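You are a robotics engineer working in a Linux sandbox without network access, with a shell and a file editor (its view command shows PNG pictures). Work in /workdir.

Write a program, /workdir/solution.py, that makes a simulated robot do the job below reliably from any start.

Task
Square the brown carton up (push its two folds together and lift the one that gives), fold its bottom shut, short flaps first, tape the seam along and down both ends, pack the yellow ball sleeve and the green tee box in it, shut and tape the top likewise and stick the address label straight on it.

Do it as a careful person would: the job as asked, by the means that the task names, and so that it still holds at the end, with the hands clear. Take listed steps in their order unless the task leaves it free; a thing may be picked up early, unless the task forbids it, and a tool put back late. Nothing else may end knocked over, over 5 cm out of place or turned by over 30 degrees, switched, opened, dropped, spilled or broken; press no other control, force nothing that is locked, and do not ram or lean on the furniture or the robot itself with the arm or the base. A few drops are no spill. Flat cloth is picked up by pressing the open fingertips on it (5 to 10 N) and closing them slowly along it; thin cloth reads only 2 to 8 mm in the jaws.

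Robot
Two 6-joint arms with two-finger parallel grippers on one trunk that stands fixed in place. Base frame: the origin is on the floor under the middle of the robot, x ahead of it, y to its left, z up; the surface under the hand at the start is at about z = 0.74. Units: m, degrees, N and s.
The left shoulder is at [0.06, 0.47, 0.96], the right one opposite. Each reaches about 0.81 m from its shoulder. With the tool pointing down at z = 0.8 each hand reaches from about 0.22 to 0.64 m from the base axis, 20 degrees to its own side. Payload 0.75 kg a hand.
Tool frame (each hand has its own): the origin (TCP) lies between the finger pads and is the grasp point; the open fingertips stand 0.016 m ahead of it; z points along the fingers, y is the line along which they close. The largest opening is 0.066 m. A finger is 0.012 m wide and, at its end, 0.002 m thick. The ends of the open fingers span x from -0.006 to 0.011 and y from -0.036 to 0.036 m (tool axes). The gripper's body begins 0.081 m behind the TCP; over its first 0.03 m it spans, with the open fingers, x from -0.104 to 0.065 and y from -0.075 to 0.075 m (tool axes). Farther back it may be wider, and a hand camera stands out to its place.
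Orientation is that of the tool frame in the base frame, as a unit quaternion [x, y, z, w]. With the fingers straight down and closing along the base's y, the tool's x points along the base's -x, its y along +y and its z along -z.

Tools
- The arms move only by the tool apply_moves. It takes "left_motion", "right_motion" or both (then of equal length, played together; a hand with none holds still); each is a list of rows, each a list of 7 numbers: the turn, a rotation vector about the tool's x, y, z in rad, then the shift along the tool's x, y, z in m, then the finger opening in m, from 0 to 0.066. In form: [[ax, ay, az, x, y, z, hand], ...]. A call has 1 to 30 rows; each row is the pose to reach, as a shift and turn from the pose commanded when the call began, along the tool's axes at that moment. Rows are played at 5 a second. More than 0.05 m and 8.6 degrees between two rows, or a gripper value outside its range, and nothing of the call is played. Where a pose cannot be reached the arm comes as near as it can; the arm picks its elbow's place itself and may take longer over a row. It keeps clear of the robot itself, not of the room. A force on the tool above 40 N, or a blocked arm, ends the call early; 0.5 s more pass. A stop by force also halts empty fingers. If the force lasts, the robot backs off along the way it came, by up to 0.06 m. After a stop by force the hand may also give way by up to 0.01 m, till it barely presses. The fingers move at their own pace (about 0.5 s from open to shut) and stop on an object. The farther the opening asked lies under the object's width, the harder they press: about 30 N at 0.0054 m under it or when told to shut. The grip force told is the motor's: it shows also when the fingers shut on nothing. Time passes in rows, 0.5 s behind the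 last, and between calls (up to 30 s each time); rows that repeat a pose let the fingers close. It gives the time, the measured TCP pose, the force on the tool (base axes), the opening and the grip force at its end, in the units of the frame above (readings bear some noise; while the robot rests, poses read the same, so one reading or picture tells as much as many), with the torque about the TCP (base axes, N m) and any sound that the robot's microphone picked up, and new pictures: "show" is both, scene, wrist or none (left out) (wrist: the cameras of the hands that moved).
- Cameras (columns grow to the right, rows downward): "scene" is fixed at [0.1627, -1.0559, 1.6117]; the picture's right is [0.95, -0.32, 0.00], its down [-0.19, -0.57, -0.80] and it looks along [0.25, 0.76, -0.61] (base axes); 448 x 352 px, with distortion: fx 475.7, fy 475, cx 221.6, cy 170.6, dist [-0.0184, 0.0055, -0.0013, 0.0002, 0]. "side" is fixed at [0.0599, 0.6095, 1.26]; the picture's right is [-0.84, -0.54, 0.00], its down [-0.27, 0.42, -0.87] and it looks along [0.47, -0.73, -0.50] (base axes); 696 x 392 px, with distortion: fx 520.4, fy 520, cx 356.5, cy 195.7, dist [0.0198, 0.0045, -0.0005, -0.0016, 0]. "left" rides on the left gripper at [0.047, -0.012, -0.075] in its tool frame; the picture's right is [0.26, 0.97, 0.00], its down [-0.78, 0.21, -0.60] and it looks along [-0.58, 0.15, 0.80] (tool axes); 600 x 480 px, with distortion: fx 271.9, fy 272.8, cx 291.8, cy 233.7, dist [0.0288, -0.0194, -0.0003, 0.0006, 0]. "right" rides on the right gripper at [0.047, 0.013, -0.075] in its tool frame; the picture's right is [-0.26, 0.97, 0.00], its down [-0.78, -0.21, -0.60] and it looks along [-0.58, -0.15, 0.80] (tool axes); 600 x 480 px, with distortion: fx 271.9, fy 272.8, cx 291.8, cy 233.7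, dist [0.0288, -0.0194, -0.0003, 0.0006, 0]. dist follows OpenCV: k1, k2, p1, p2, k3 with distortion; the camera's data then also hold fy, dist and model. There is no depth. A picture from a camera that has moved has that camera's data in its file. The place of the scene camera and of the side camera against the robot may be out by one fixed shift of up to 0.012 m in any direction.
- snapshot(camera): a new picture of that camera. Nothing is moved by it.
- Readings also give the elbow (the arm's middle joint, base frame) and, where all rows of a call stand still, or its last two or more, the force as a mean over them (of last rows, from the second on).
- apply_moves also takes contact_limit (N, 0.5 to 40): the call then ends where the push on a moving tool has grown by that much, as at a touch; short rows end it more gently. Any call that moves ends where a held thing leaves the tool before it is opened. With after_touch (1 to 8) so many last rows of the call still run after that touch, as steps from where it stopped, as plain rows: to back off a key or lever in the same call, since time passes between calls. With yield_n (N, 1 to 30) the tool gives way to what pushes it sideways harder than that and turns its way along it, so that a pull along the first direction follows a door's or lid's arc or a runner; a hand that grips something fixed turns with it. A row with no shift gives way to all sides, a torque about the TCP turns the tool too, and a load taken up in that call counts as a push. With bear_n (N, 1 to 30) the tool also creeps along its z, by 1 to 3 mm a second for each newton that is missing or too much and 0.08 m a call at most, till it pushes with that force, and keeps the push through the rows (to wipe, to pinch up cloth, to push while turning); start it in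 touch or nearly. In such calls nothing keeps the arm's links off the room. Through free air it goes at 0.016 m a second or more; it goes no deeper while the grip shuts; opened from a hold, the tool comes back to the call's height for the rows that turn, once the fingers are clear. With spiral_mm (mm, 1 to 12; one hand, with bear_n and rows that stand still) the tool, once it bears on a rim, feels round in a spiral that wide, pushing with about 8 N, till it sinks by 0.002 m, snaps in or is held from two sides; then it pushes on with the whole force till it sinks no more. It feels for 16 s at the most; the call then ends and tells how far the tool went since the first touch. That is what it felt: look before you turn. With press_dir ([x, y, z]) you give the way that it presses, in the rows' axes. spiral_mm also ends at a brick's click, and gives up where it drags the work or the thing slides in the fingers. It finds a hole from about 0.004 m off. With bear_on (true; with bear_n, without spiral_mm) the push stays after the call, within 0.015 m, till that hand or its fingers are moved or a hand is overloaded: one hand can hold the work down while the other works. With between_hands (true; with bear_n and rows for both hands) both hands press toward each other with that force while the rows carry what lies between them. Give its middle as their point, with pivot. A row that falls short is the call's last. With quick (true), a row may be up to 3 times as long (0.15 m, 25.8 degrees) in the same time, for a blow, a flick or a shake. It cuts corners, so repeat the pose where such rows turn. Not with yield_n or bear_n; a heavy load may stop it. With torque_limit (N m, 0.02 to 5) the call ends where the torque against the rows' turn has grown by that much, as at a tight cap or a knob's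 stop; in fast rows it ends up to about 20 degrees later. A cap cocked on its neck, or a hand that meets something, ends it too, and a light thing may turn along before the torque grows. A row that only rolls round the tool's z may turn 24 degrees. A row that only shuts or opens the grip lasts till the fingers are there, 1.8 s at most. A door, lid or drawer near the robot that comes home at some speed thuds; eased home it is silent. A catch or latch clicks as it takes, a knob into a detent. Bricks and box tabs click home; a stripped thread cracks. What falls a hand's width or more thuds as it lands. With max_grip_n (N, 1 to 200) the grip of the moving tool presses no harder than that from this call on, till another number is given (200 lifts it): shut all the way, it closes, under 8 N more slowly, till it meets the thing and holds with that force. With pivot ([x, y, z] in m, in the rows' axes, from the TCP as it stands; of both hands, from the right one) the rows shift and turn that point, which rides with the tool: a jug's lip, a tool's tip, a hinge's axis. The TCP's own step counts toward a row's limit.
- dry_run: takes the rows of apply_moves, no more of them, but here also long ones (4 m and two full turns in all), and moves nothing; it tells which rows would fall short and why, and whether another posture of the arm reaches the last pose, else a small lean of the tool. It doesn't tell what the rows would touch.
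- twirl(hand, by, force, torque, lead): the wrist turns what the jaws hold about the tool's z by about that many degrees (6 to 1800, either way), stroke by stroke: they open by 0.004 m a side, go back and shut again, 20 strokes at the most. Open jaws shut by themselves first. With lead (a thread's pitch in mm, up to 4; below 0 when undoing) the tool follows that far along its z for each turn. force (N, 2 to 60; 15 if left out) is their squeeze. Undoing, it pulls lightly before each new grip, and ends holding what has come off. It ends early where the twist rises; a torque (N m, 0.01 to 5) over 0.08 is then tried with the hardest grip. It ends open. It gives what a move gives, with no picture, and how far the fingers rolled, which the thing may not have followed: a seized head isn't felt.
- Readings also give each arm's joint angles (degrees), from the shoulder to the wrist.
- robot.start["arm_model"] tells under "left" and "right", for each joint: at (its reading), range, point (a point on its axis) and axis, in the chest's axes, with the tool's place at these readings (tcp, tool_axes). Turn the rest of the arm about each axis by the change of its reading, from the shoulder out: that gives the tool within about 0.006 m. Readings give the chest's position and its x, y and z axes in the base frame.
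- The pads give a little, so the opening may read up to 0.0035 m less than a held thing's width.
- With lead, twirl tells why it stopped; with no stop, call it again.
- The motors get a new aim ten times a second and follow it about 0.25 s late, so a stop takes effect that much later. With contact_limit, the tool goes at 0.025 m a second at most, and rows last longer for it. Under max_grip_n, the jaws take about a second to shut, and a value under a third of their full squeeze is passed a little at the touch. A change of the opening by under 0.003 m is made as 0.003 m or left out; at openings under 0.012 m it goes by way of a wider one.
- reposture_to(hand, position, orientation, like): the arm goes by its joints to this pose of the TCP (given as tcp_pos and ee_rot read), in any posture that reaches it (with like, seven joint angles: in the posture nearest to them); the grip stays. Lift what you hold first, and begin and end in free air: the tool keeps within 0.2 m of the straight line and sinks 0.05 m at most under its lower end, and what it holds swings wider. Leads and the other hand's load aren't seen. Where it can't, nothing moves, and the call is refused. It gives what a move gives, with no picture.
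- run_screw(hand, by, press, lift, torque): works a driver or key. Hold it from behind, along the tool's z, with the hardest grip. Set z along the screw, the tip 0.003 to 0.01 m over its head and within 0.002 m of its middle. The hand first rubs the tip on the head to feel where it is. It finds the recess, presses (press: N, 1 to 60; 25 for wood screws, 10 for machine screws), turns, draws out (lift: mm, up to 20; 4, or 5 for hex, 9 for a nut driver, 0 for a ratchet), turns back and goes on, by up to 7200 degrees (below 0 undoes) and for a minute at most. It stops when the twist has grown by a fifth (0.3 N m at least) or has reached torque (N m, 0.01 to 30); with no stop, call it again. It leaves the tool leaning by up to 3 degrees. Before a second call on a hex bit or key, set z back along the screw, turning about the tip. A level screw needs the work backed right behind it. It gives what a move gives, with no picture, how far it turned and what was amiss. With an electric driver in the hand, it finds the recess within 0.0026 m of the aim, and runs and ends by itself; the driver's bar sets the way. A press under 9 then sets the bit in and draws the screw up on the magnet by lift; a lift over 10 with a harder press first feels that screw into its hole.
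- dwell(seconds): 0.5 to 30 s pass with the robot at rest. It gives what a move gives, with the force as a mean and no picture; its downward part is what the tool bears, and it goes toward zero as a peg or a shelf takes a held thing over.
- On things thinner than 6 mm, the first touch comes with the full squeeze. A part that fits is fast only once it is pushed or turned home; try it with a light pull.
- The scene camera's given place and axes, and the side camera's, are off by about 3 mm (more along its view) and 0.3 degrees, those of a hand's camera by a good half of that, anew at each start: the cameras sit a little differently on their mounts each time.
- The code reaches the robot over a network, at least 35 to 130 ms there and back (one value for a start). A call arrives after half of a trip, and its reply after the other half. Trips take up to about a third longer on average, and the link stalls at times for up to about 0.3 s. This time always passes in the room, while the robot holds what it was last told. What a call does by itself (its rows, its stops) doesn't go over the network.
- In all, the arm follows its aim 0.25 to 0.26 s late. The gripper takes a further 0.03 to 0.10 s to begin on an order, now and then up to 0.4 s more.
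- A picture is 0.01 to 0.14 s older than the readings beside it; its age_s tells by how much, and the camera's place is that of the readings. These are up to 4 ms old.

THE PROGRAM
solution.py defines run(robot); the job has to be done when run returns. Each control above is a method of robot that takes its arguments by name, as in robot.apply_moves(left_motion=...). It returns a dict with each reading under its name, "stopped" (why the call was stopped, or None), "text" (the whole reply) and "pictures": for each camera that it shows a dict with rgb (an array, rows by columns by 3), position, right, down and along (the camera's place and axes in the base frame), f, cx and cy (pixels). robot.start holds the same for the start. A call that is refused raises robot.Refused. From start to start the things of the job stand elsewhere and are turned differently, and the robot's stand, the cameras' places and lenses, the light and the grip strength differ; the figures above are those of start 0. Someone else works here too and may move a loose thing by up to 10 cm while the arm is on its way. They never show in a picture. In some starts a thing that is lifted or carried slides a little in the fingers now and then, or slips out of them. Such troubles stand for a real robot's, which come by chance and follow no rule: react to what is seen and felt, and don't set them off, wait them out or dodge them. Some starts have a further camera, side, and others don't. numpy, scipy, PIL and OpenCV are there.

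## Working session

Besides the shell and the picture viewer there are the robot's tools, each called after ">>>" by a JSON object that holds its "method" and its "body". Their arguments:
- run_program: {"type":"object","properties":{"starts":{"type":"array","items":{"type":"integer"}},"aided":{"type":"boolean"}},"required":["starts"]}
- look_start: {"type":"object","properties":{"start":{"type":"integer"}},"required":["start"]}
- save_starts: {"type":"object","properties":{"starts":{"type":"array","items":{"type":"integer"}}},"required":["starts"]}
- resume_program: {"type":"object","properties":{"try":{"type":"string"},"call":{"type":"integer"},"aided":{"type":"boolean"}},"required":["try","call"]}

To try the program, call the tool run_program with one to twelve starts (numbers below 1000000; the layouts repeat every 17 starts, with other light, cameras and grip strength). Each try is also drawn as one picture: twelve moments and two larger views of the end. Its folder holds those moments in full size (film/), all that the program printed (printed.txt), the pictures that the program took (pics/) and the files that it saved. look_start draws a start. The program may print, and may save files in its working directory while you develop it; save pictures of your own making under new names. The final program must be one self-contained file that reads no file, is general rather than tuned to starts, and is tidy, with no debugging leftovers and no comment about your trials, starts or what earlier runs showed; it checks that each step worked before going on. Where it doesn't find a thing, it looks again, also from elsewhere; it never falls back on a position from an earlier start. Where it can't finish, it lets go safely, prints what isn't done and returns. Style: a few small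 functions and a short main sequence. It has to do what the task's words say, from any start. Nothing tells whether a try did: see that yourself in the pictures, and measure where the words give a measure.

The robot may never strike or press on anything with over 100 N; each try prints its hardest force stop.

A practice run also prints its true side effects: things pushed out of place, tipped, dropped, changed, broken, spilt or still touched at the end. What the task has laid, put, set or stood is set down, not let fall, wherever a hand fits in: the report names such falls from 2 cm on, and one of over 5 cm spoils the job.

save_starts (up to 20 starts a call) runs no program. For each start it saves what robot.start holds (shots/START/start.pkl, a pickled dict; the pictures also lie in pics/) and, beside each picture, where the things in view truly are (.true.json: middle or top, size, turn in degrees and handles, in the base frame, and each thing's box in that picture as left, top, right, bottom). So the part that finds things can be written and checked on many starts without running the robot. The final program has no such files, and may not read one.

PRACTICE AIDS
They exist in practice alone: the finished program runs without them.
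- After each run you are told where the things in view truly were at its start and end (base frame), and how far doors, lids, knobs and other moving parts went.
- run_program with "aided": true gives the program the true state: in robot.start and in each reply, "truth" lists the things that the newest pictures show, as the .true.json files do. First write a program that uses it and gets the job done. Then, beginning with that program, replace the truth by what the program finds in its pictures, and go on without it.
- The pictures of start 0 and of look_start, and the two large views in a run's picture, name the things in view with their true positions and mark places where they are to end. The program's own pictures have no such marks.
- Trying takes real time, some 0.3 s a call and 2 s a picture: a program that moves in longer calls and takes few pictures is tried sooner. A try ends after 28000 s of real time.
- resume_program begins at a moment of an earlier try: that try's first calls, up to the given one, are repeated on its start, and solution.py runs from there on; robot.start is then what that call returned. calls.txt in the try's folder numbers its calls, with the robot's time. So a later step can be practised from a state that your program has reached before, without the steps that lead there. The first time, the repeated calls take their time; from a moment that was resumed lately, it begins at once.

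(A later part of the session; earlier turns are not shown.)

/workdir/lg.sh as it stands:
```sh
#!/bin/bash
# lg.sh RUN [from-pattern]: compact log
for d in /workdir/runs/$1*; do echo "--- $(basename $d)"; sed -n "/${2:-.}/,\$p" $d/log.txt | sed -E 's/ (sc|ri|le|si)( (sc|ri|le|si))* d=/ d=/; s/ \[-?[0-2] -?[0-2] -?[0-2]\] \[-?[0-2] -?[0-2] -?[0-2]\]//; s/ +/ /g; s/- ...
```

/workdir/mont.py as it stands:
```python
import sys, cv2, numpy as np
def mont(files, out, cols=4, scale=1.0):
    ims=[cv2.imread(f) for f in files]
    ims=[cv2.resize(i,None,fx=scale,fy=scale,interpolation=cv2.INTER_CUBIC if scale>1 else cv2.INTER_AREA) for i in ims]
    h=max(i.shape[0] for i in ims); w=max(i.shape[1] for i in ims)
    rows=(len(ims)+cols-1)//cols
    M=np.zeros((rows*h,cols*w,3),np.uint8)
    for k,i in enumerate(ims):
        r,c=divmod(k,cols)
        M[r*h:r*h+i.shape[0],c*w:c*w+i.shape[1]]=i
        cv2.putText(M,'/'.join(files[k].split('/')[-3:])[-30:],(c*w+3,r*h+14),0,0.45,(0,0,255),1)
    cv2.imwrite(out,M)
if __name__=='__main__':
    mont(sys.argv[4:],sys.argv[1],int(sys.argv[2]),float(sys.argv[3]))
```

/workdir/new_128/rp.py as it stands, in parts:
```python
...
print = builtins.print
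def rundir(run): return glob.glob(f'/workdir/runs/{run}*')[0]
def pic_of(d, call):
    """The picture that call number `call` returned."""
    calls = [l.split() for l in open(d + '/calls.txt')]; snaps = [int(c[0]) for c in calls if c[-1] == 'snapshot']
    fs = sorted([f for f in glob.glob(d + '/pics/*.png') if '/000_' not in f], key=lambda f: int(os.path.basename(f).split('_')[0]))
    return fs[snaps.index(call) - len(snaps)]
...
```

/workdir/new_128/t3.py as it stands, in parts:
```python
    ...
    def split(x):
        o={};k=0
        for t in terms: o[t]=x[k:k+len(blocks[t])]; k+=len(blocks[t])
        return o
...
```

```bash
cd /workdir; W=200 ./lg.sh 128_start107 '== 10' | head -90; sed -n '/^def take_gun/,/^def flip/p' new/e_steps.py
```

```text
--- 128_start107
== 10 tape its bottom #555 t=725 cpu=132
== 11 tape_strip tape gun #556 t=726 cpu=132
 #562 see tape_strip/take_gun tape gun 0.94 d=7 [514 -587] -8 err [-4 -3 0] -1 tilt 0
 r tape_strip/take_gun cost 0.24 (18 0) [-16 9 106 -5 63 -9]
 #566 grasp r tape_strip/take_gun w=21.8 f=32
 #568 press l tape/tape_strip [0 0 1] [1. 0. 6.]
 r tape_strip/upend cost 0.94 ([450 -413 1045]) [ 18 -20 128 -38 23 -136]
 #575 see tape_strip/roll_up 0.74 0.12 0.27 0.28 0.77 0.88 0.74 0.83 0.85 0.53 0.21 0.11 0.86 d=9 [361 -134] 90 sk 92 err [-4 -4 0] 0 w90 b 90 91 90 89 err [-7 -6 -3] dir -1 -2 grip [-60 -20 -2] [ 0.6
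 #584 see tape_strip/roll_along 0.72 0.06 0.09 0.09 0.38 0.68 0.72 0.66 0.65 0.7 0.13 0.13 0.85 d=6 [363 -132] 91 sk 90 err [-3 -1 0] 0 w90 b 90 91 90 89 err [-5 -7 -1] dir -1 -1 grip [-60 -20 -2] [ 0
 #587 press r tape_strip/roll_along [0 0 -3] [0. 0. 6.]
 #589 move/play heard: snap
 #593 see tape_strip/roll_along 0.76 0.05 0.09 0.15 0.35 0.79 0.76 0.73 0.42 0.23 0.12 0.04 0.92 d=6 [363 -134] 91 sk 92 err [-3 -6 0] 0 w90 b 90 91 90 90 err [-9 -10 -2] dir -2 -3 grip [-59 -20 -5] [
== 12 put_back tape gun #596 t=794 cpu=142
 r put_back/put_down cost 0.25 () [-17 10 117 1 34 -13]
 #608 shows tape_strip/taped 1.00
 #613 shows tape_strip/taped 1.00
== 13 turn #616 t=820 cpu=143
 #624 see turn/squeeze 0.96 d=6 [362 -130] 91 sk 91 err [-3 -1 0] 0 w90 b 90 91 90 90
 l turn/squeeze cost 0.36 (-15 62 -1) [ 44 50 40 27 77 -100]
 #632 see turn/squeeze 0.97 d=1 [363 -130] 91 sk 90 err [-2 -1 0] 0 w90 b 90 91 90 90
 r turn/squeeze cost 0.30 (0 62 -1) [ 48 -17 134 -6 33 5]
 #639 see squeeze/strayed 0.93 d=1 [363 -131] 91 sk 90 err [-2 -1 0] 0 w90 b 90 91 90 90
 #658 see turn/look 0.99 d=8 [337 -104] -161 sk 91 err [-3 0 0] 0 w90 b 90 91 90 90
 #666 see turn/squeeze 0.99 d=1 [337 -104] -161 sk 90 err [-4 -1 0] 0 w90 b 90 91 90 90
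 l turn/squeeze cost 0.17 (0 50 -1) [ 41 42 57 39 74 -88]
 #673 see turn/squeeze 0.98 d=1 [337 -104] -161 sk 90 err [-4 0 0] 0 w90 b 90 91 90 90
 r turn/squeeze cost 0.26 (-15 50 -1) [ 37 -14 141 52 33 -63]
 #680 see squeeze/strayed 0.99 d=1 [338 -105] -161 sk 90 err [-3 -1 0] 0 w90 b 90 91 90 90
 #698 see turn/look 0.96 d=8 [1 0 3] [0 -1 0] [361 -135] -91 sk 90 err [-4 -2 0] 0 w90 b 90 91 90 90
 #703 shows turn/taped 0.00
== 14 hold_shut #704 t=915 cpu=164
 #710 see hold_shut/on_flaps 0.92 d=1 [361 -136] 89 sk 90 err [-4 -3 0] 0 w90 b 90 91 90 90
 l hold_shut/on_flaps cost 0.35 (45 -1) [ 52 30 73 38 46 -63]
 #713 press l hold_shut/press_flaps [0 0 2] [ 0. 0. 10.]
 #716 press l hold_shut/press_flaps [0 0 0] [ 3. -4. 15.]
== 15 tape_strip tape gun #717 t=928 cpu=165
 #722 see tape_strip/take_gun tape gun 0.92 d=7 [513 -589] -6 err [-6 -3 0] 0 tilt 0
 r tape_strip/take_gun cost 0.23 (18 0) [-16 9 106 -5 63 -8]
 #726 grasp r tape_strip/take_gun w=21.8 f=32
 #728 press l tape/tape_strip [0 0 0] [ 1. -1. 13.]
 r tape_strip/upend cost 0.95 ([450 -408 1045]) [ 19 -19 127 -41 24 -132]
 #735 see tape_strip/roll_up 0.85 0.9 d=6 [358 -138] 89 sk 91 err [-4 -2 0] -1 w90 b 90 91 90 90 err [-6 -6 -3] dir 0 -1 grip [-60 -21 -2] [ 0.63 0. 0.78]
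 #744 see tape_strip/roll_along 0.64 0.05 0.06 0.11 0.58 0.69 0.64 0.42 0.79 0.69 0.11 0.08 0.87 d=4 [358 -135] 89 sk 91 err [-3 0 0] 0 w90 b 90 91 90 90 err [-1 -7 0] dir 1 3 grip [-60 -22 -2] [ 0.68
 #746 press r tape_strip/roll_along [0 0 0] [0. 2. 7.]
 #747 move/play heard: snap
 #752 see tape_strip/roll_along 0.71 0.06 0.13 0.24 0.74 0.73 0.71 0.33 0.34 0.16 0.06 0.03 0.91 d=6 [357 -137] 89 sk 93 err [-4 0 0] 0 w90 b 90 91 90 90 err [-6 -9 -1] dir -1 -1 grip [-60 -21 -4] [ 0
== 16 put_back tape gun #755 t=991 cpu=174
 r put_back/put_down cost 0.24 () [-18 9 117 1 34 -14]
 #767 shows tape_strip/taped 0.74
Beginning a step anew, as the tape has gaps.
 #773 see tape/look tape gun 0.99 d=11 [516 -590] -5 
 #779 see tape_strip/take_gun tape gun 0.94 d=4 [517 -590] -6 err [-4 -3 0] 0 tilt 0
 r tape_strip/take_gun cost 0.30 (18 0) [-17 10 104 -5 64 -11]
 #783 grasp r tape_strip/take_gun w=21.8 f=32
 #785 press l tape/tape_strip [0 0 0] [0. 0. 13.]
 r tape_strip/upend cost 0.95 ([450 -410 1045]) [ 18 -19 127 -39 23 -135]
 #792 see tape_strip/roll_up 0.89 0.92 d=4 [357 -136] 89 sk 91 err [-4 0 0] 0 w90 b 90 91 90 90 err [-6 -6 -2] dir -1 -1 grip [-59 -21 -2] [ 0.63 0. 0.77]
 #801 see tape_strip/roll_along 0.68 0.11 0.07 0.11 0.47 0.67 0.68 0.54 0.77 0.67 0.1 0.09 0.84 d=3 [358 -134] 89 sk 91 err [-3 0 0] 0 w90 b 90 91 90 90 err [-3 -7 -1] dir 1 4 grip [-59 -21 -4] [ 0.71
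 #803 press r tape_strip/roll_along [0 0 -1] [0. 0. 3.]
 #804 move/play heard: snap
 #809 see tape_strip/roll_along 0.74 0.07 0.16 0.36 0.63 0.73 0.74 0.42 0.36 0.17 0.07 0.03 0.91 d=7 [357 -137] 89 sk 93 err [-4 1 0] 0 w90 b 90 91 90 90 err [-1 -7 -2] dir 1 2 grip [-58 -21 0] [ 0.67
 #811 move/play heard: thud
== 17 put_back tape gun #812 t=1082 cpu=184
 #813 STOP put_down/travel stopped in row 1 (right hand): the held thing left the tool; the commanded pose is now the measured one
 r put_back/put_down cost 0.21 () [-18 7 115 1 38 -14]
Beginning a step anew, as a move ended early (stopped in row 1 (right hand): the held thing left the tool; the commanded pose is now the measured one).
 #820 see tape_strip/look tape gun 0.0 0.99 d=269 [557 -413] 73 
 #825 see tape_strip/look tape gun 0.95 d=2 [556 -415] 73 
 #832 see put_back/lead tape gun 0.91 d=5 [554 -420] 73 err [-10 -10 0] 0 tilt 0
 r put_back/lead cost 0.10 (0 1 0) [ 0 36 81 -5 61 -72]
 #835 grasp r put_back/lead w=21.8 f=32
 #843 see put_back/look tape gun 0.98 d=17 [523 -583] -3 err [-5 -3 0] 1 tilt 0
 #849 shows tape_strip/taped 0.74
Beginning a step anew, as the tape has gaps.
 #855 see tape/look tape gun 0.99 d=1 [522 -582] -3 
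 #861 see tape_strip/take_gun tape gun 0.94 d=3 [523 -582] -4 err [-5 -2 0] 0 tilt 0
 r tape_strip/take_gun cost 0.33 (18 0) [-16 11 103 -5 64 -12]
 #865 grasp r tape_strip/take_gun w=21.8 f=32
 #867 press l tape/tape_strip [0 0 1] [ 0. -1. 13.]
 r tape_strip/upend cost 0.95 ([450 -409 1045]) [ 18 -19 127 -39 23 -135]
 #874 see tape_strip/roll_up 0.93 0.9 d=5 [357 -135] 89 sk 91 err [-4 0 0] 0 w90 b 90 91 90 90 err [-6 -6 -3] dir -1 -1 grip [-59 -20 0] [ 0.64 0.01 0.77]
 #883 see tape_strip/roll_along 0.65 0.08 0.06 0.07 0.35 0.67 0.65 0.44 0.76 0.53 0.1 0.07 0.85 d=3 [358 -133] 89 sk 91 err [-3 1 0] 0 w90 b 90 91 90 90 err [-2 -6 0] dir 1 3 grip [-60 -21 -1] [ 0.7 0
 #885 press r tape_strip/roll_along [0 0 -1] [0. -2. 4.]
 #886 move/play heard: snap
 #891 see tape_strip/roll_along 0.7 0.07 0.13 0.25 0.69 0.73 0.7 0.62 0.36 0.21 0.08 0.04 0.91 d=6 [357 -135] 89 sk 93 err [-4 2 0] 0 w90 b 90 91 90 90 err [-5 -8 -1] dir 0 0 grip [-59 -21 -1] [ 0.65 
== 18 put_back tape gun #894 t=1189 cpu=195
 r put_back/put_down cost 0.21 () [-18 8 116 2 37 -15]
 #906 shows tape_strip/taped 0.72
Beginning a step anew, as the tape has gaps.
def take_gun(rig, gun):
    """Take the gun by its handle; as it is lifted, it tips till the handle's end bears on the hand.

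    Its place is where it first lay, or where someone else has put it since."""
    arm = rig.right

    def path(lean, glance):
        return [gun.T @ on_handle(glance) @ pose([0.035, 0, -0.153]), moved(gun.T @ on_handle(lean), 0.1 * Z), gun.T @ on_handle(lean)]

    put_back(rig, gun)
    _, above, taken = path(*arm.begin(path, product((34, 26, 18, 10), (0, 25)), gun, 0.045, margin=0.002,
                                      dislike=lambda lean, glance: glance / 25 - lean / 40))
    arm.move(above)
    if distance(gun.T, rig.gun_place) > 0.035:
        rig.gun_place = gun.T
    arm.grasp(taken, 200, 0.012, 0.026)
    arm.take(gun)
    arm.origin, arm.in_hand = rig.gun_place, TIPPED
    arm.move(moved(taken, 0.12 * Z), step=0.01)


def rolling(rig, x, z, lean=0.0, pry=0.0):
    """The tool's pose with the gun upright and its roller x along the seam and z above the carton's top."""
    R = rot(Y, lean) @ axes(Y, x=-Z)
    T = pose(np.array([x, 0, TOP + z]) - R @ ROLLER, R) @ inv(rig.right.in_hand)
    return rig.carton.T @ swung(T, rot(Y, -pry))


WALL, TAPE_START, TAPE_END = -LENGTH / 2 - CARD - ROLLER_RADIUS, -0.048, 0.03


def upend(rig, carton):
    """Turn the gun upright beside the carton, low and well over the table, so that it stays on it should it slip."""
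    hand = partial(rolling, rig)
    R, y = hand(WALL, 0)[:3, :3], hand(WALL, 0)[1, 3]
    spots = [(pose(p, R),) for z in (0.305, 0.35, 0.41) for p in grid(rig.near_edge + np.arange(0.1, 0.3, 0.05), (y - 0.12, y - 0.17), TABLE + z)]
    onward = [hand(WALL, TAPE_START, 8), hand(WALL, TAPE_START, 8, 18), hand(WALL, 0.012), hand(TAPE_END, 0.012), hand(TAPE_END, 0.11, -25)]
    return rig.right.begin(lambda T: [T, *onward], spots, carton, look=False, dislike=lambda T: 2 * (T[2, 3] - T[0, 3]) + T[1, 3])[0]


def roll_up(rig, carton):
    """Stick the tape's end on the right wall and roll it up to the wall's edge."""
    arm, hand = rig.right, partial(rolling, rig)
    arm.move(hand(WALL - 0.04, 0.02))
    rig.locate(carton, rig.gun)
    if angle(arm.in_hand, TIPPED) > 16:
        raise Failed("the gun has turned in the fingers")
    arm.move(hand(WALL - 0.04, 0.02), hand(WALL - 0.02, TAPE_START, 8))
    arm.push = 4 * carton.T[:3, 0]
    for pry in range(8, 24, 3):
        arm.move(hand(WALL, TAPE_START, 8, pry), step=0.005)
        if rig.heard("rip"):
            break
    arm.move(hand(WALL, TAPE_START, 8, pry + 2), hand(WALL, 0.002, 8, pry + 2), step=0.003)
    arm.push = np.zeros(3)
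    arm.move(hand(WALL - 0.003, 0.004, 8), hand(WALL, 0.026, 4), step=0.005)


def roll_along(rig, carton):
    """Roll the tape on along the seam to beyond its middle, and cut it."""
    arm, hand = rig.right, partial(rolling, rig)
    rig.locate(carton, rig.gun)
    arm.move(hand(WALL + 0.024, 0.024), hand(WALL + 0.024, 0.016), step=0.005)
    offset = arm.press(-9 * Z, hand(WALL + 0.024, ROLLER_RADIUS))
    arm.move(moved(hand(TAPE_END, ROLLER_RADIUS), offset), step=0.008)
    arm.push = np.zeros(3)
    arm.move(hand(TAPE_END, 0.04), hand(TAPE_END, 0.11, -25), step=0.01)
    rig.locate(carton, rig.gun)
    arm.move(hand(WALL - 0.07, 0.06))


ON_SEAM = grid(np.arange(-0.1, 0.015, 0.005), (-0.01, 0.01), TOP + 0.001)
ON_WALL = np.array([[-LENGTH / 2 - CARD - 0.001, y, TOP - down] for y in (-0.01, 0.01) for down in np.arange(0.005, 0.04, 0.004)])


def taped(rig, carton, points):
    return rig.redder(*at(carton.T, [points, points * [1, 4.5, 1]])) > 0.85


def tape_strip(rig, gun):
    """Lay a strip from the right wall to beyond the seam's middle, while the left hand holds the flaps down."""
    take_gun(rig, gun)
    rig.left.press(-16 * Z, rig.left.aim)
    spot = upend(rig, rig.carton)
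    roll_up(rig, rig.carton)
    roll_along(rig, rig.carton)
    rig.right.move(spot)
    try:
        attempt(put_back, rig, gun, arms=[rig.right])
    except Failed as why:
        print(f"The tape gun is not back at its place, as {why}.")
    rig.right.watch(rig.carton)
    if not (taped(rig, rig.carton, ON_SEAM) and taped(rig, rig.carton, ON_WALL)):
        raise Failed("the tape has gaps")


def squeezing(way, hold, *grip):
    """A hand's path to a carton, along a way with it and off again; `hold` gives its pose on it at a step of the way."""
    stages = [(0, 0.05), (0, 0.015), *[(step, 0) for step in range(len(way))], (-1, 0.015), (-1, 0.05)]
    return [way[step] @ hold(step, *grip, off) for step, off in stages]


def squeezing_cost(rig, way, holds, grips, dislike):
    return sum(arm.choose(partial(squeezing, way(), hold), grips, rig.carton, arm.obstacles(rig.carton), dislike)[0]
               for arm, hold in zip(rig.arms, holds))


def squeeze(rig, carton, force, way, holds, grips, dislike):
    """Squeeze the carton between the hands and lead it along way()."""
    chosen = [arm.begin(lambda *grip: squeezing(way(), hold, *grip), grips, carton, OPEN, boxes=arm.obstacles(carton), dislike=dislike)
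              for arm, hold in zip(rig.arms, holds)]

    def hands(step, off):
        return [carton.T @ hold(step, *grip, off) for hold, grip in zip(holds, chosen)]

    rig.together(hands(0, 0.05), hands(0, 0.015), step=0.01)
    if strayed(rig, carton) > 0.015:
        raise Failed("the carton has moved")
    rig.together(hands(0, 0.004), step=0.01)
    for step, carton.T in [(0, carton.T), *enumerate(way())]:
        left, right = hands(step, 0)
        rig.right.push = force * unit((at(left, 0.016 * Z) - at(right, 0.016 * Z)) * [1, 1, 0])
        rig.left.push = -rig.right.push
        rig.together((left, right), step=0.012, turn=4)
    rig.left.push = rig.right.push = np.zeros(3)
    rig.together(hands(-1, 0.015), step=0.003)
    rig.together(hands(-1, 0.05), step=0.01)


def at_corner(out, _, roll, lean, k, off):
    """The open fingertips astride one of the carton's upright edges; `out` is the level way out of that corner."""
    R = rot(out, roll) @ axes(tilt(-out, 90 - lean), y=k * np.cross(Z, out))
    inward = OPEN / 2 * np.cos(np.radians(roll)) - 0.007 * np.sin(np.radians(lean))
    corner = np.sign(out) * [LENGTH / 2 + CARD, WIDTH / 2 + CARD, 0] + (HEIGHT / 2 - 0.016 - OPEN / 2 * abs(R[2, 1])) * Z
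    return tool(corner + (min(off, 0.015) - inward) * out + max(off - 0.015, 0) * Z, R[:, 2], y=R[:, 1])


def turn(rig, carton):
    """Turn the carton's bare end to the right, in two strokes, each time by two opposite corners."""
    grips, goal = list(product(range(-45, 46, 15), (35, 50, 62, 72), (1, -1))), carton.placed(swung(rig.bench, rot(Z, 180))).T
    stops = [moved(swung(goal, rot(Z, -rest)), shift) for rest in (70, 90) for shift in grid((0, -0.025, -0.05), (-0.03, 0, 0.03), 0)]

    def dislike(roll, lean, k):
        return abs(roll) / 200 + abs(lean - 45) / 100

    def way(start, end):
        return [blend(start, end, s) for s in np.linspace(0, 1, 5)]

    def holds(start, end):
        out = max(map(heading, (45, 135, 225, 315)), key=lambda corner: blend(start, end, 0.5)[1, :3] @ corner)
        return partial(at_corner, out), partial(at_corner, -out)

    def cost(*stroke):
        return brushing(rig, *stroke) + squeezing_cost(rig, partial(way, *stroke), holds(*stroke), grips, dislike)

    for _ in range(6):
        if angle(carton.T, goal) < 12:
            carton.T = carton.T @ pose(R=rot(Z, 180))
            if not taped(rig, carton, ON_WALL):
                return
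        stop = goal if angle(carton.T, goal) < 110 else min(
            stops, key=lambda T: cost(carton.T, T) + cost(T, goal) + lacking(T[0, 3] - rig.near_edge - 0.04, 0.04))
        squeeze(rig, carton, 6, lambda: way(carton.T, stop), holds(carton.T, stop), grips, dislike)
        seek(rig, carton, rig.arms)
    raise Failed("the carton does not turn")


def hold_shut(rig, carton):
    press_flaps(rig, carton, on_flaps(rig, carton, ((0, 0.05), (0, 0.003)))[1])


def tape(rig, carton):
    """Tape the seam in two halves, with a half turn of the carton between them."""
    carton.spread = RACKING
    attempt(tape_strip, rig, rig.gun, arms=[rig.right])
    rig.left.lift_off()
    rig.left.watch(carton)
    attempt(turn, rig, carton)
    attempt(hold_shut, rig, carton)
    attempt(tape_strip, rig, rig.gun, arms=[rig.right])
    rig.left.lift_off()


def flipping(carton, place):
```

```bash
cd /workdir/new; sed -n '/def redder/,/^$/p' c_motion.py; cat > /tmp/t.py <<'EOF'
exec(open('/workdir/new/rp.py').read())
d = rundir('128_start107')
calls = [l.split() for l in open(d + '/calls.txt')]
for c in calls[758:770]: print(c)
fs=[pic_of(d, int(c[0])) for c in calls[758:768] if c[-1]=='snapshot']
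print(fs)
os.system('cd /workdir; python3 mont.py v/a.png 2 1.2 '+' '.join(fs))
EOF
python3 /tmp/t.py
```

```text
    def redder(self, points, beside):
        """The share of the points that the cameras show redder than the points beside them."""
        votes = np.zeros(len(points))
        for view in self.views(points):
            free = view.sees(points, self.boxes()) & view.sees(beside)
            votes += free * np.clip(np.subtract(*sample(view.tint[..., 0], view.project([points, beside]))) - 0.06, -0.06, 0.06)
        return np.mean(votes > 0)
['759', '1004.8', 's', 'apply_moves']
['760', '1005.9', 's', 'apply_moves']
['761', '1007.5', 's', 'apply_moves']
['762', '1009.7', 's', 'reposture_to']
['763', '1010.8', 's', 'dwell']
['764', '1010.9', 's', 'snapshot']
['765', '1011.0', 's', 'snapshot']
['766', '1011.1', 's', 'snapshot']
['767', '1011.2', 's', 'snapshot']
['768', '1012.2', 's', 'apply_moves']
['769', '1013.6', 's', 'apply_moves']
['770', '1015.7', 's', 'reposture_to']
['/workdir/runs/128_start107/pics/796_scene.png', '/workdir/runs/128_start107/pics/797_right.png', '/workdir/runs/128_start107/pics/798_left.png', '/workdir/runs/128_start107/pics/799_side.png']
```

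View /workdir/v/a.png

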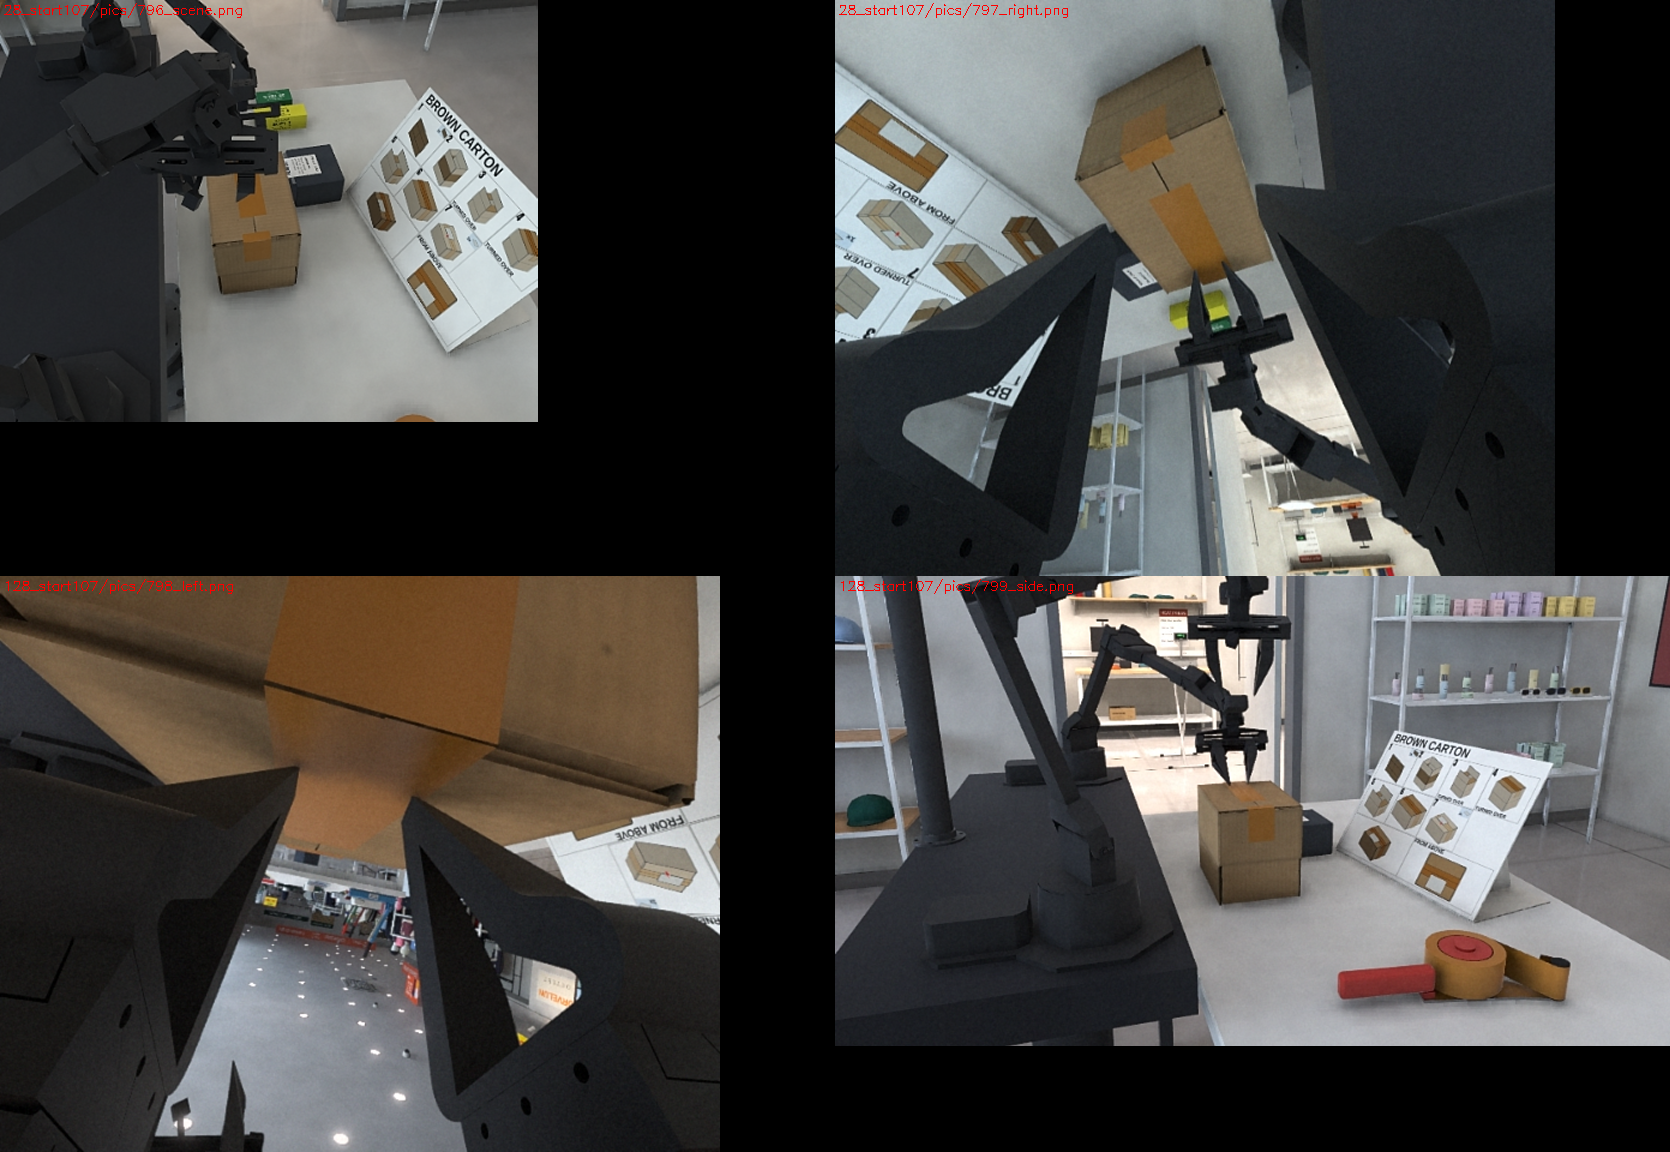

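```bash
cd /workdir; for d in runs/128_start*/ runs/124_start*/; do echo $d; grep -E "press r tape_strip/roll_along|heard: snap|shows tape_strip" $d/log.txt | awk '{printf "%s ", $1; if ($2=="press") printf "P%s%s%s ", $7,"/",$10; else if ($2=="shows") printf "S%s ", $4; else printf "snap "} END {print ""}' | sed 's/  */ /g' | cut -c1-420; done; sed -n '/    def press/,/    def grasp/p' new/c_motion.py; sed -n '/    def aimed/,/    def press/p' new/c_motion.py | head -80; ls runs/128_start107
```

```text
runs/128_start104/
#468 P-3]/8.] #470 snap #490 S1.00 #494 S1.00 #624 P-3]/5.] #626 snap #646 S1.00 #650 S1.00 #979 P-0]/5.] #980 snap #999 S0.09 #1037 P-3]/-1. #1039 snap #1491 S1.00 #1495 S1.00 #1624 P-1]/6.] #1626 snap #1644 S1.00 #1648 S1.00 
runs/128_start107/
#587 P-3]/6.] #589 snap #608 S1.00 #613 S1.00 #746 P-0]/7.] #747 snap #767 S0.74 #803 P-1]/3.] #804 snap #849 S0.74 #885 P-1]/4.] #886 snap #906 S0.72 #943 P-0]/-0. #944 snap #964 S0.72 #1000 P-1]/-0. #1001 snap #1021 S0.72 #1057 P-0]/4.] #1058 snap #1078 S0.72 #1114 P-1]/2.] #1115 snap #1135 S0.72 
runs/128_start108/
#609 P-4]/7.] #611 snap #682 S1.00 #687 S1.00 #817 P-3]/5.] #819 snap #904 S1.00 #909 S1.00 #1201 P-4]/6.] #1203 snap #1221 S1.00 #1226 S1.00 #1355 P-6]/5.] #1357 snap #1375 S1.00 #1380 S1.00 
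runs/128_start109/
#431 P-2]/3.] #433 snap #453 S1.00 #458 S1.00 #587 P-1]/4.] #589 snap #608 S0.72 #648 P-5]/4.] #650 snap #669 S1.00 #674 S1.00 #960 P-4]/8.] #962 snap #981 S1.00 #986 S1.00 #1115 P-5]/8.] #1117 snap #1202 S1.00 #1207 S1.00 
runs/128_start110/
#451 P-3]/5.] #453 snap #472 S1.00 #477 S1.00 #610 P-4]/6.] #612 snap #631 S1.00 #636 S1.00 #965 P-2]/6.] #967 snap #986 S1.00 #991 S1.00 #1122 P-3]/6.] #1124 snap #1143 S1.00 #1148 S1.00 
runs/128_start111/
#490 P-4]/3.] #492 snap #511 S1.00 #516 S1.00 #645 P-1]/4.] #647 snap #694 S1.00 #699 S1.00 #1019 P-5]/6.] #1021 snap #1040 S1.00 #1045 S1.00 #1175 P-5]/5.] #1177 snap #1196 S1.00 #1201 S1.00 
runs/128_start112/
#437 P-2]/4.] #439 snap #458 S1.00 #462 S1.00 #590 P-5]/3.] #592 snap #611 S1.00 #615 S1.00 #905 P-3]/4.] #907 snap #928 S1.00 #932 S1.00 #1057 P-3]/6.] #1059 snap #1078 S1.00 #1082 S1.00 
runs/128_start113/
#434 P-1]/-0. #436 snap #455 S1.00 #460 S1.00 #588 P-3]/4.] #590 snap #609 S1.00 #614 S1.00 #908 P-2]/7.] #910 snap #929 S1.00 #934 S1.00 #1064 P-1]/5.] #1066 snap #1085 S1.00 #1090 S1.00 
runs/124_start102/
#874 P-1]/4.] #876 snap #895 S1.00 #900 S1.00 #1025 P-0]/-1. #1027 snap #1045 S1.00 #1050 S1.00 #1360 P-5]/-1. #1362 snap #1380 S1.00 #1385 S1.00 #1515 P-6]/5.] #1517 snap #1535 S1.00 #1540 S1.00 
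runs/124_start103/
#444 P-1]/5.] #446 snap #465 S1.00 #469 S1.00 #592 P-2]/5.] #594 snap #613 S1.00 #617 S1.00 #899 P0]/6.] #901 snap #918 S1.00 #922 S1.00 #1037 P-2]/6.] #1039 snap #1056 S1.00 #1060 S1.00 
runs/124_start104/
#586 P-1]/3.] #588 snap #608 S1.00 #612 S1.00 
runs/124_start106/
#855 P-1]/3.] #857 snap #877 S1.00 #882 S1.00 #1008 P-1]/2.] #1029 S1.00 #1034 S1.00 #1327 P-1]/3.] #1329 snap #1349 S1.00 #1354 S1.00 #1480 P-1]/4.] #1482 snap #1502 S1.00 #1507 S1.00 
runs/124_start107/
#695 P-1]/7.] #697 snap 
runs/124_start108/
#623 P-3]/4.] #625 snap #648 S1.00 #653 S1.00 #778 P-3]/6.] #780 snap #800 S1.00 #805 S1.00 
runs/124_start117/
#869 P-0]/3.] #871 snap #890 S0.91 #895 S0.50 #936 P-1]/2.] #938 snap #957 S1.00 #962 S1.00 #1092 P2]/0.] #1094 snap #1113 S1.00 #1118 S1.00 #1415 P1]/6.] #1417 snap #1437 S1.00 #1442 S1.00 #1574 P-2]/6.] #1576 snap #1595 S1.00 #1600 S1.00 
runs/124_start118/
#500 P-2]/7.] #502 snap #522 S1.00 #527 S1.00 #650 P0]/4.] #652 snap #672 S1.00 #677 S1.00 #969 P-2]/6.] #971 snap #990 S1.00 #995 S1.00 #1119 P-1]/6.] #1121 snap #1140 S1.00 #1145 S1.00 
    def press(self, force, T):
        """Press with this force on what lies about at T; gives how far off it turned out to be."""
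        self.push, offset = force, np.zeros(3)
        for _ in range(6):
            self.move(moved(T, offset), moved(T, offset), step=0.005)
            sunk = (self.tcp - self.aim)[:3, 3] @ unit(force)
            offset = offset + sunk * unit(force)
            if abs(sunk) < 0.0015:
                return offset
        raise Failed(f"the {self.side} hand found nothing to press on")

    def repose(self, q):
        """Go to these joint angles by the joints."""
        way = np.sign(q - self.goal)
        T = self.command(q, way, self.push)
        try:
            reply = self.rig.robot.reposture_to(hand=self.side, position=T[:3, 3].tolist(), like=np.insert(np.degrees(q), 2, 0).tolist(),
                                                orientation=Rotation.from_matrix(T[:3, :3]).as_quat().tolist())
        except self.rig.robot.Refused:
            if np.abs(q - self.goal).max() < 0.1:
                raise Failed(f"the {self.side} arm finds no way") from None
            self.repose((self.goal + q) / 2)
            return self.repose(q)
        self.sent, self.goal, self.way, self.pushed = T, q, way, self.push
        if self.rig.note(reply):
            raise Failed(f"the {self.side} arm was stopped on its way")

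    def flips(self, q):
        """Whether the wrist has to bend the other way at these joint angles."""
        return q[4] * self.goal[4] < 0

    def passage(self, q):
        """A test for stretches of the way to q: whether they pass all that is about, without overturning the load."""
        boxes, facing = self.obstacles(), min(0, self.facing(self.goal), self.facing(q)) - 0.15
        ends = [(end, gap(self.body(end) + self.front(end), boxes) - 0.002) for end in (self.goal, q)]

        def clear(a, b):
            share = 0.0
            while True:
                here = a + (b - a) * min(share, 1)
                room = gap(self.body(here) + self.front(here), boxes)
                if room < min(0.03, *[least + 0.07 * travelled(here, end) for end, least in ends]) or self.facing(here) < facing:
                    return False
                if share >= 1:
                    return True
                share += max(0.025, room) / (travelled(a, b) + 1e-9)

        return clear

    def route(self, q):
        """Joint angles to pass on the way to q, round whatever is in the way."""
        def shortened(path):
            k = next(k for k in range(len(path) - 1, 0, -1) if k == 1 or clear(path[0], path[k]))
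            return path[:1] + (shortened(path[k:]) if k < len(path) - 1 else path[k:])

        clear, trees, routes = self.passage(q), ([[self.goal]], [[q]]), []
        for turn in range(3000):
            grown, other = trees[turn % 2], trees[1 - turn % 2]
            path = grown[RANDOM.integers(len(grown))]
            if turn:
                step = RANDOM.uniform(0.1, 0.9) * RANDOM.normal([0, -0.3, -0.1, 0, 0, 0], [0.5, 0.3, 0.3, 0.7, 0.7, 0.7])
                via = np.clip(path[-1] + step, LOWEST + [0, 0.9, 0.85, 0.1, 0.1, 0.1], HIGHEST - [0, 0.1, 0.5, 0.1, 0.1, 0.1])
                if not clear(via, path[-1]):
                    continue
                path = path + [via]
                grown.append(path)
            rest = min(other, key=lambda branch: travelled(branch[-1], path[-1]))
            if clear(path[-1], rest[-1]):
                routes.append(shortened(rest + path[::-1] if turn % 2 else path + rest[::-1]))
                if not turn or len(routes) == 6:
                    break
        if not routes:
            raise Failed(f"the {self.side} arm finds no free way")
        return min(routes, key=lambda route: sum(map(travelled, route, route[1:])))[1:]

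    def travel(self, q):
        self.chain = self.calibrated
        for via in self.route(q):
            if self.load and not self.flips(via):  # a heavy load goes gently, row by row
                self.move(*map(self.chain.forward, np.linspace(self.goal, via, int(travelled(self.goal, via) / 0.06) + 2)[1:]))
            else:
                for between in np.linspace(self.goal, via, int(np.abs(via - self.goal).max() / 1.3) + 2)[1:]:
                    self.repose(between)

    def choose(self, path, options=((),), work=None, boxes=None, dislike=None, margin=0.012):
        """The option whose path(*option) is easiest and clearest: its cost, itself and its first joint angles.

        The hand keeps clear of the boxes; the fingers and what they hold keep clear of all things but the `work`."""
        boxes, others, best = boxes or self.obstacles(), self.rig.boxes(work, self.held), (np.inf, None, None)
        ways = [(cost + 0.05 * travelled(self.goal, qs[0]) + (dislike(*option) if dislike else 0), option, qs)
                for option in options for cost, qs in self.chain.postures(path(*option))]
        for cost, option, qs in sorted(ways, key=lambda way: way[0]):
            if cost >= best[0]:
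                break
            room = min(gap([box for q in qs for box in self.body(q)], boxes),
                       gap([box for q in qs for box in self.front(q)], others))
            cost += 2 * lacking(room, margin)
            if self.load and cost < best[0] and (self.flips(qs[0]) or not self.passage(qs[0])(self.goal, qs[0])):
                cost += 0.6
            if cost < best[0] and room > -0.012:
                best = cost, option, qs[0]
        return best

    def begin(self, path, options=((),), work=None, width=None, look=True, **rules):
        """Go to the start of the best path and give its option; choose anew if the work is seen to be elsewhere."""
        options = list(options)
        if width is not None and width != self.grip:
            self.jaws(width)
        for _ in range(4):
            _, option, q = self.choose(path, options, work, **rules)
            if option is None:
                raise Failed(f"the {self.side} hand has no room for its work")
            self.travel(q)
            if not (work and look and self.rig.in_view(work)):
                return option
            if self.rig.locate(work) < 0.015:
                self.move(path(*option)[0])
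                return option
        raise Failed(f"the {work.name} does not stay in place")

    def watch(self, thing, around=80):
        """Go out of the way, to where the hand's camera looks at a thing from about this far round on its own side."""
        def path(azimuth, lean, away):
            toward = heading(SIGN[self.side] * azimuth)
            R = axes(tilt(toward, lean), x=-toward)
            return [pose(thing.T[:3, 3] - R @ at(self.camera.mount, away * unit([0, -0.25, 1])), R)]

        self.begin(path, product(range(-20, 121, 20), (0, 15, 30, 45), (0.42, 0.52, 0.65, 0.8)), margin=0.05,
                   dislike=lambda azimuth, lean, away: abs(azimuth - around) / 100 + abs(lean - 15) / 200 + 3 * away)


class Rig:
    """Both arms, the cameras, and what is known of the room."""

    def __init__(self, robot):
        self.robot, self.last = robot, robot.start
        self.furniture, self.things = FURNITURE, []
        self.arms = self.left, self.right = Arm(self, "left"), Arm(self, "right")
        self.cameras = []
        for name, picture in robot.start["pictures"].items():
            arm, T = dict(zip(SIDES, self.arms)).get(name), pose(picture["position"], axes(picture["along"], x=picture["right"]))
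            self.cameras.append(Camera(name, picture, inv(arm.tcp) @ T if arm else T, arm))
            if arm:
                arm.camera = self.cameras[-1]

    def boxes(self, *but):
        return [box for thing in self.things if thing not in but for box in thing.boxes()]

    def note(self, reply):
        """Take in the robot's reply; gives why it stopped, if it did. A stop takes the push off both arms."""
        self.last, stopped = reply, reply.get("stopped") or ""
        for arm in self.arms:
            if stopped:
                arm.halt()
            if arm.held:
                arm.held.T = arm.tcp @ arm.in_hand
                if f"({arm.side} hand): the held thing left" in stopped:
                    arm.leave(pose(arm.held.T[:3, 3], arm.origin[:3, :3]))
        return stopped

    def heard(self, sound):
        return any(line.startswith("heard") and sound in line for line in self.last["text"].splitlines())

    def rows(self, paths, grip):
        """Plans for paths of equal length, with their steps split to the size that a row may have."""
        rows = {arm: [] for arm in paths}
        widths = {arm: np.broadcast_to(arm.grip if grip is None else grip, len(path)) for arm, path in paths.items()}
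        for k, step in enumerate(zip(*[arm.plan(path) for arm, path in paths.items()])):
            before = [rows[arm][-1][2] if k else arm.sent for arm in paths]
            n = max(len(steps(A, [B], 0.048, 8.3)) for A, (_, _, B) in zip(before, step))
            for arm, A, (q, way, B) in zip(paths, before, step):
                rows[arm] += [(q, way, blend(A, B, (i + 1) / n), widths[arm][k]) for i in range(n)]
        return rows

    def play(self, paths, grip=None, **options):
        """Play the arms' paths together; tells whether a touch that was asked for ended them."""
        rows = self.rows(paths, grip)
        for first in range(0, max(map(len, rows.values())), 30):
            batch = {arm: rows[arm][first:first + 30] for arm in paths}
            motions = {f"{arm.side}_motion": [[*rotvec(inv(arm.sent) @ T), *(inv(arm.sent) @ T)[:3, 3], float(width)]
                                              for _, _, T, width in batch[arm]] for arm in paths}
            reply = self.robot.apply_moves(**motions, **options)
            for arm in paths:
                (arm.goal, arm.way, arm.sent, arm.grip), arm.pushed = batch[arm][-1], arm.push
            stopped, short = self.note(reply), [arm for arm in paths if f"{arm.side} hand out of reach" in reply["text"]]
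            for arm in short:
                arm.halt()
                arm.repose(arm.goal)
            if stopped and "contact_limit" in options and "held thing left" not in stopped:
                return True
            if short or stopped:
                raise Failed(f"a move ended early ({stopped or 'out of reach'})")
        return False

    def together(self, *stages, arms=None, step=0.025, turn=6.0):
        """Move the hands together through stages, each with a pose for either hand."""
        paths = {arm: [arm.aim] for arm in arms or self.arms}
        for stage in stages:
            n = max(len(steps(path[-1], [T], step, turn)) for path, T in zip(paths.values(), stage))
            for path, T in zip(paths.values(), stage):
                path += [blend(path[-1], T, (k + 1) / n) for k in range(n)]
        self.play({arm: path[1:] for arm, path in paths.items()})

    def view(self, camera):
        parts = []
        for arm in self.arms:
            parts += carried(arm.tcp, fingers(arm.width))
            if arm is not camera.arm:
                parts += arm.body(arm.q) + [limb(SHOULDER[arm.side], arm.chain.places(arm.q)[0])]
        return View(camera, camera.arm.tcp @ camera.mount if camera.arm else camera.mount).without(parts)

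    def shoot(self, view):
        return view.develop(self.robot.snapshot(camera=view.camera.name)["pictures"][view.camera.name])

    def views(self, points):
        """New pictures from the cameras that have some of the points in view."""
        self.note(self.robot.dwell(seconds=0.5))
        return [self.shoot(view) for view in map(self.view, self.cameras) if view.sees(points).mean() > 0.15]

    def in_view(self, thing):
        points = scatter(thing.looks(), 60)
        return sum(self.view(camera).sees(points, self.boxes(thing)).mean() for camera in self.cameras) > 0.3

    def locate(self, *things, reach=(0.12, 0.12, 0.5), guises=()):
        """Bring the poses of things, and those of the hands, up to date; gives how far off the first thing was."""
        views, before = self.views(scatter(things[0].looks(), 60)), corners(things[0].boxes())
        holding = [arm for arm in self.arms if arm.held in things]
        for arm in holding:
            arm.held.T = swivelled(views, arm.held, arm.tcp, self.boxes(arm.held))
        for view, shifted in zip(views, sight(views, things, self.boxes(*things), reach, guises=guises)):
            if view.camera.arm:
                view.camera.arm.chain = view.camera.arm.chain.shifted((shifted.T - view.T)[:3, 3])
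        for arm in holding:
            arm.in_hand = inv(arm.tcp) @ arm.held.T
        return np.linalg.norm(corners(things[0].boxes()) - before, axis=1).max()

    def redder(self, points, beside):
        """The share of the points that the cameras show redder than the points beside them."""
        votes = np.zeros(len(points))
        for view in self.views(points):
            free = view.sees(points, self.boxes()) & view.sees(beside)
            votes += free * np.clip(np.subtract(*sample(view.tint[..., 0], view.project([points, beside]))) - 0.06, -0.06, 0.06)
        return np.mean(votes > 0)
calls.txt
film
film.png
locs.pkl
log.txt
pics
printed.txt
solution.py
state01.bin
state02.bin
state03.bin
state04.bin
state05.bin
state06.bin
state07.bin
state08.bin
state09.bin
state10.bin
state11.bin
state12.bin
state13.bin
state14.bin
state15.bin
state16.bin
state17.bin
state18.bin
state19.bin
state20.bin
state21.bin
state22.bin
```

```bash
cd /workdir; sed -n '1,135p' new/c_motion.py
```

```text
# ---------------------------------------------------------------- the robot

FURNITURE = [block([0, -2, 0], [2, 2, TABLE]), block([-0.3, -0.6, 0], [0.19, 0.6, 0.83])]


class Arm:
    """One arm. The robot reckons by the `nominal` chain; true poses come from `chain`, which is the `calibrated` one,
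    shifted by what the hand's camera last saw."""

    def __init__(self, rig, side):
        self.rig, self.side, self.camera = rig, side, None
        self.chain = self.calibrated = self.nominal = Chain(side)
        self.held = self.in_hand = self.taken = self.origin = None
        self.grip = OPEN
        self.halt()

    def halt(self):
        """Take the place where the arm is as the one that it was sent to."""
        self.goal, self.way = self.q, np.zeros(6)
        self.push = self.pushed = np.zeros(3)
        self.sent = self.command(self.goal, self.way, self.push)

    @property
    def q(self):
        return np.radians(np.delete(self.rig.last[f"{self.side}_joint angles"], 2))

    @property
    def other(self):
        return self.rig.arms[self.side == "left"]

    @property
    def width(self):
        return self.rig.last[f"{self.side}_width"]

    @property
    def load(self):
        return self.held.mass if self.held else 0

    @property
    def tcp(self):
        return self.chain.forward(self.q)

    @property
    def aim(self):
        return self.chain.forward(self.goal)

    def take(self, thing):
        """From now on the thing goes with the hand."""
        self.held, self.origin, thing.floor = thing, thing.T, None
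        self.in_hand = inv(self.tcp) @ thing.T
        self.taken = self.in_hand[:3, :3]

    def leave(self, T, floor=TABLE):
        """The thing that was held now rests about at T."""
        self.held.T, self.held.floor = T, floor
        self.held.grounded()
        self.held = None

    def body(self, q):
        elbow, wrist, T = self.chain.places(q)
        return carried(T, PALM) + [limb(elbow, wrist)]

    def front(self, q):
        load = carried(self.in_hand, self.held.parts()) if self.held else []
        return carried(self.chain.forward(q), fingers(self.width) + load)

    def facing(self, q):
        """From 1, if a heavy load is face up at these joint angles, to -1 if it is face down."""
        return (self.chain.forward(q) @ self.in_hand)[2, 2] if self.load else 1

    def obstacles(self, but=None):
        other = self.other
        return self.rig.furniture + self.rig.boxes(but, self.held) + other.body(other.goal) + other.front(other.goal)

    def command(self, q, way, push):
        """The pose to ask for, so that the arm gets to these joint angles in spite of sag and friction."""
        return self.nominal.forward(q - self.chain.lag(q, way, self.load, push))

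    def plan(self, poses):
        """For each pose the joint angles, the way in which each joint last moved, and the command."""
        qs, way, plan = self.chain.follow(self.goal, poses), self.way, []
        if qs is None:
            raise Failed(f"the {self.side} hand cannot follow its path")
        for before, q, push in zip([self.goal] + qs, qs, np.linspace(self.pushed, self.push, len(qs) + 1)[1:]):
            way = np.clip(way + (q - before) / 0.003, -1, 1)
            plan.append((q, way, self.command(q, way, push)))
        return plan

    def move(self, *goals, grip=None, step=0.025, **options):
        return self.rig.play({self: steps(self.aim, goals, step, 6)}, grip, **options)

    def shift(self, by, **options):
        return self.move(moved(self.aim, by), **options)

    def jaws(self, width, force=200):
        self.move(self.aim, self.aim, grip=width, max_grip_n=force)

    def grasp(self, T, force, least, most):
        """Go to T and shut the jaws there, on something of a thickness within these bounds."""
        self.move(T, step=0.012)
        self.jaws(0, force)
        if not least <= self.width <= most:
            raise Failed(f"the {self.side} hand missed its hold")

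    def let_go(self, width=0.035):
        self.push = np.zeros(3)
        self.jaws(width)
        ways = [moved(backed(self.aim, back), up * Z) for back, up in ((0.06, 0), (0.06, 0.02), (0.04, 0.04), (0, 0.06))]
        self.move(next((T for T in ways if self.chain.follow(self.goal, [blend(self.aim, T, 0.5), T])), self.aim), step=0.015)

    def lift_off(self):
        self.push = np.zeros(3)
        self.move(moved(self.aim, 0.015 * Z), backed(moved(self.aim, 0.015 * Z), 0.04), step=0.008)

    def press(self, force, T):
        """Press with this force on what lies about at T; gives how far off it turned out to be."""
        self.push, offset = force, np.zeros(3)
        for _ in range(6):
            self.move(moved(T, offset), moved(T, offset), step=0.005)
            sunk = (self.tcp - self.aim)[:3, 3] @ unit(force)
            offset = offset + sunk * unit(force)
            if abs(sunk) < 0.0015:
                return offset
        raise Failed(f"the {self.side} hand found nothing to press on")

    def repose(self, q):
        """Go to these joint angles by the joints."""
        way = np.sign(q - self.goal)
        T = self.command(q, way, self.push)
        try:
            reply = self.rig.robot.reposture_to(hand=self.side, position=T[:3, 3].tolist(), like=np.insert(np.degrees(q), 2, 0).tolist(),
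                                                orientation=Rotation.from_matrix(T[:3, :3]).as_quat().tolist())
        except self.rig.robot.Refused:
```

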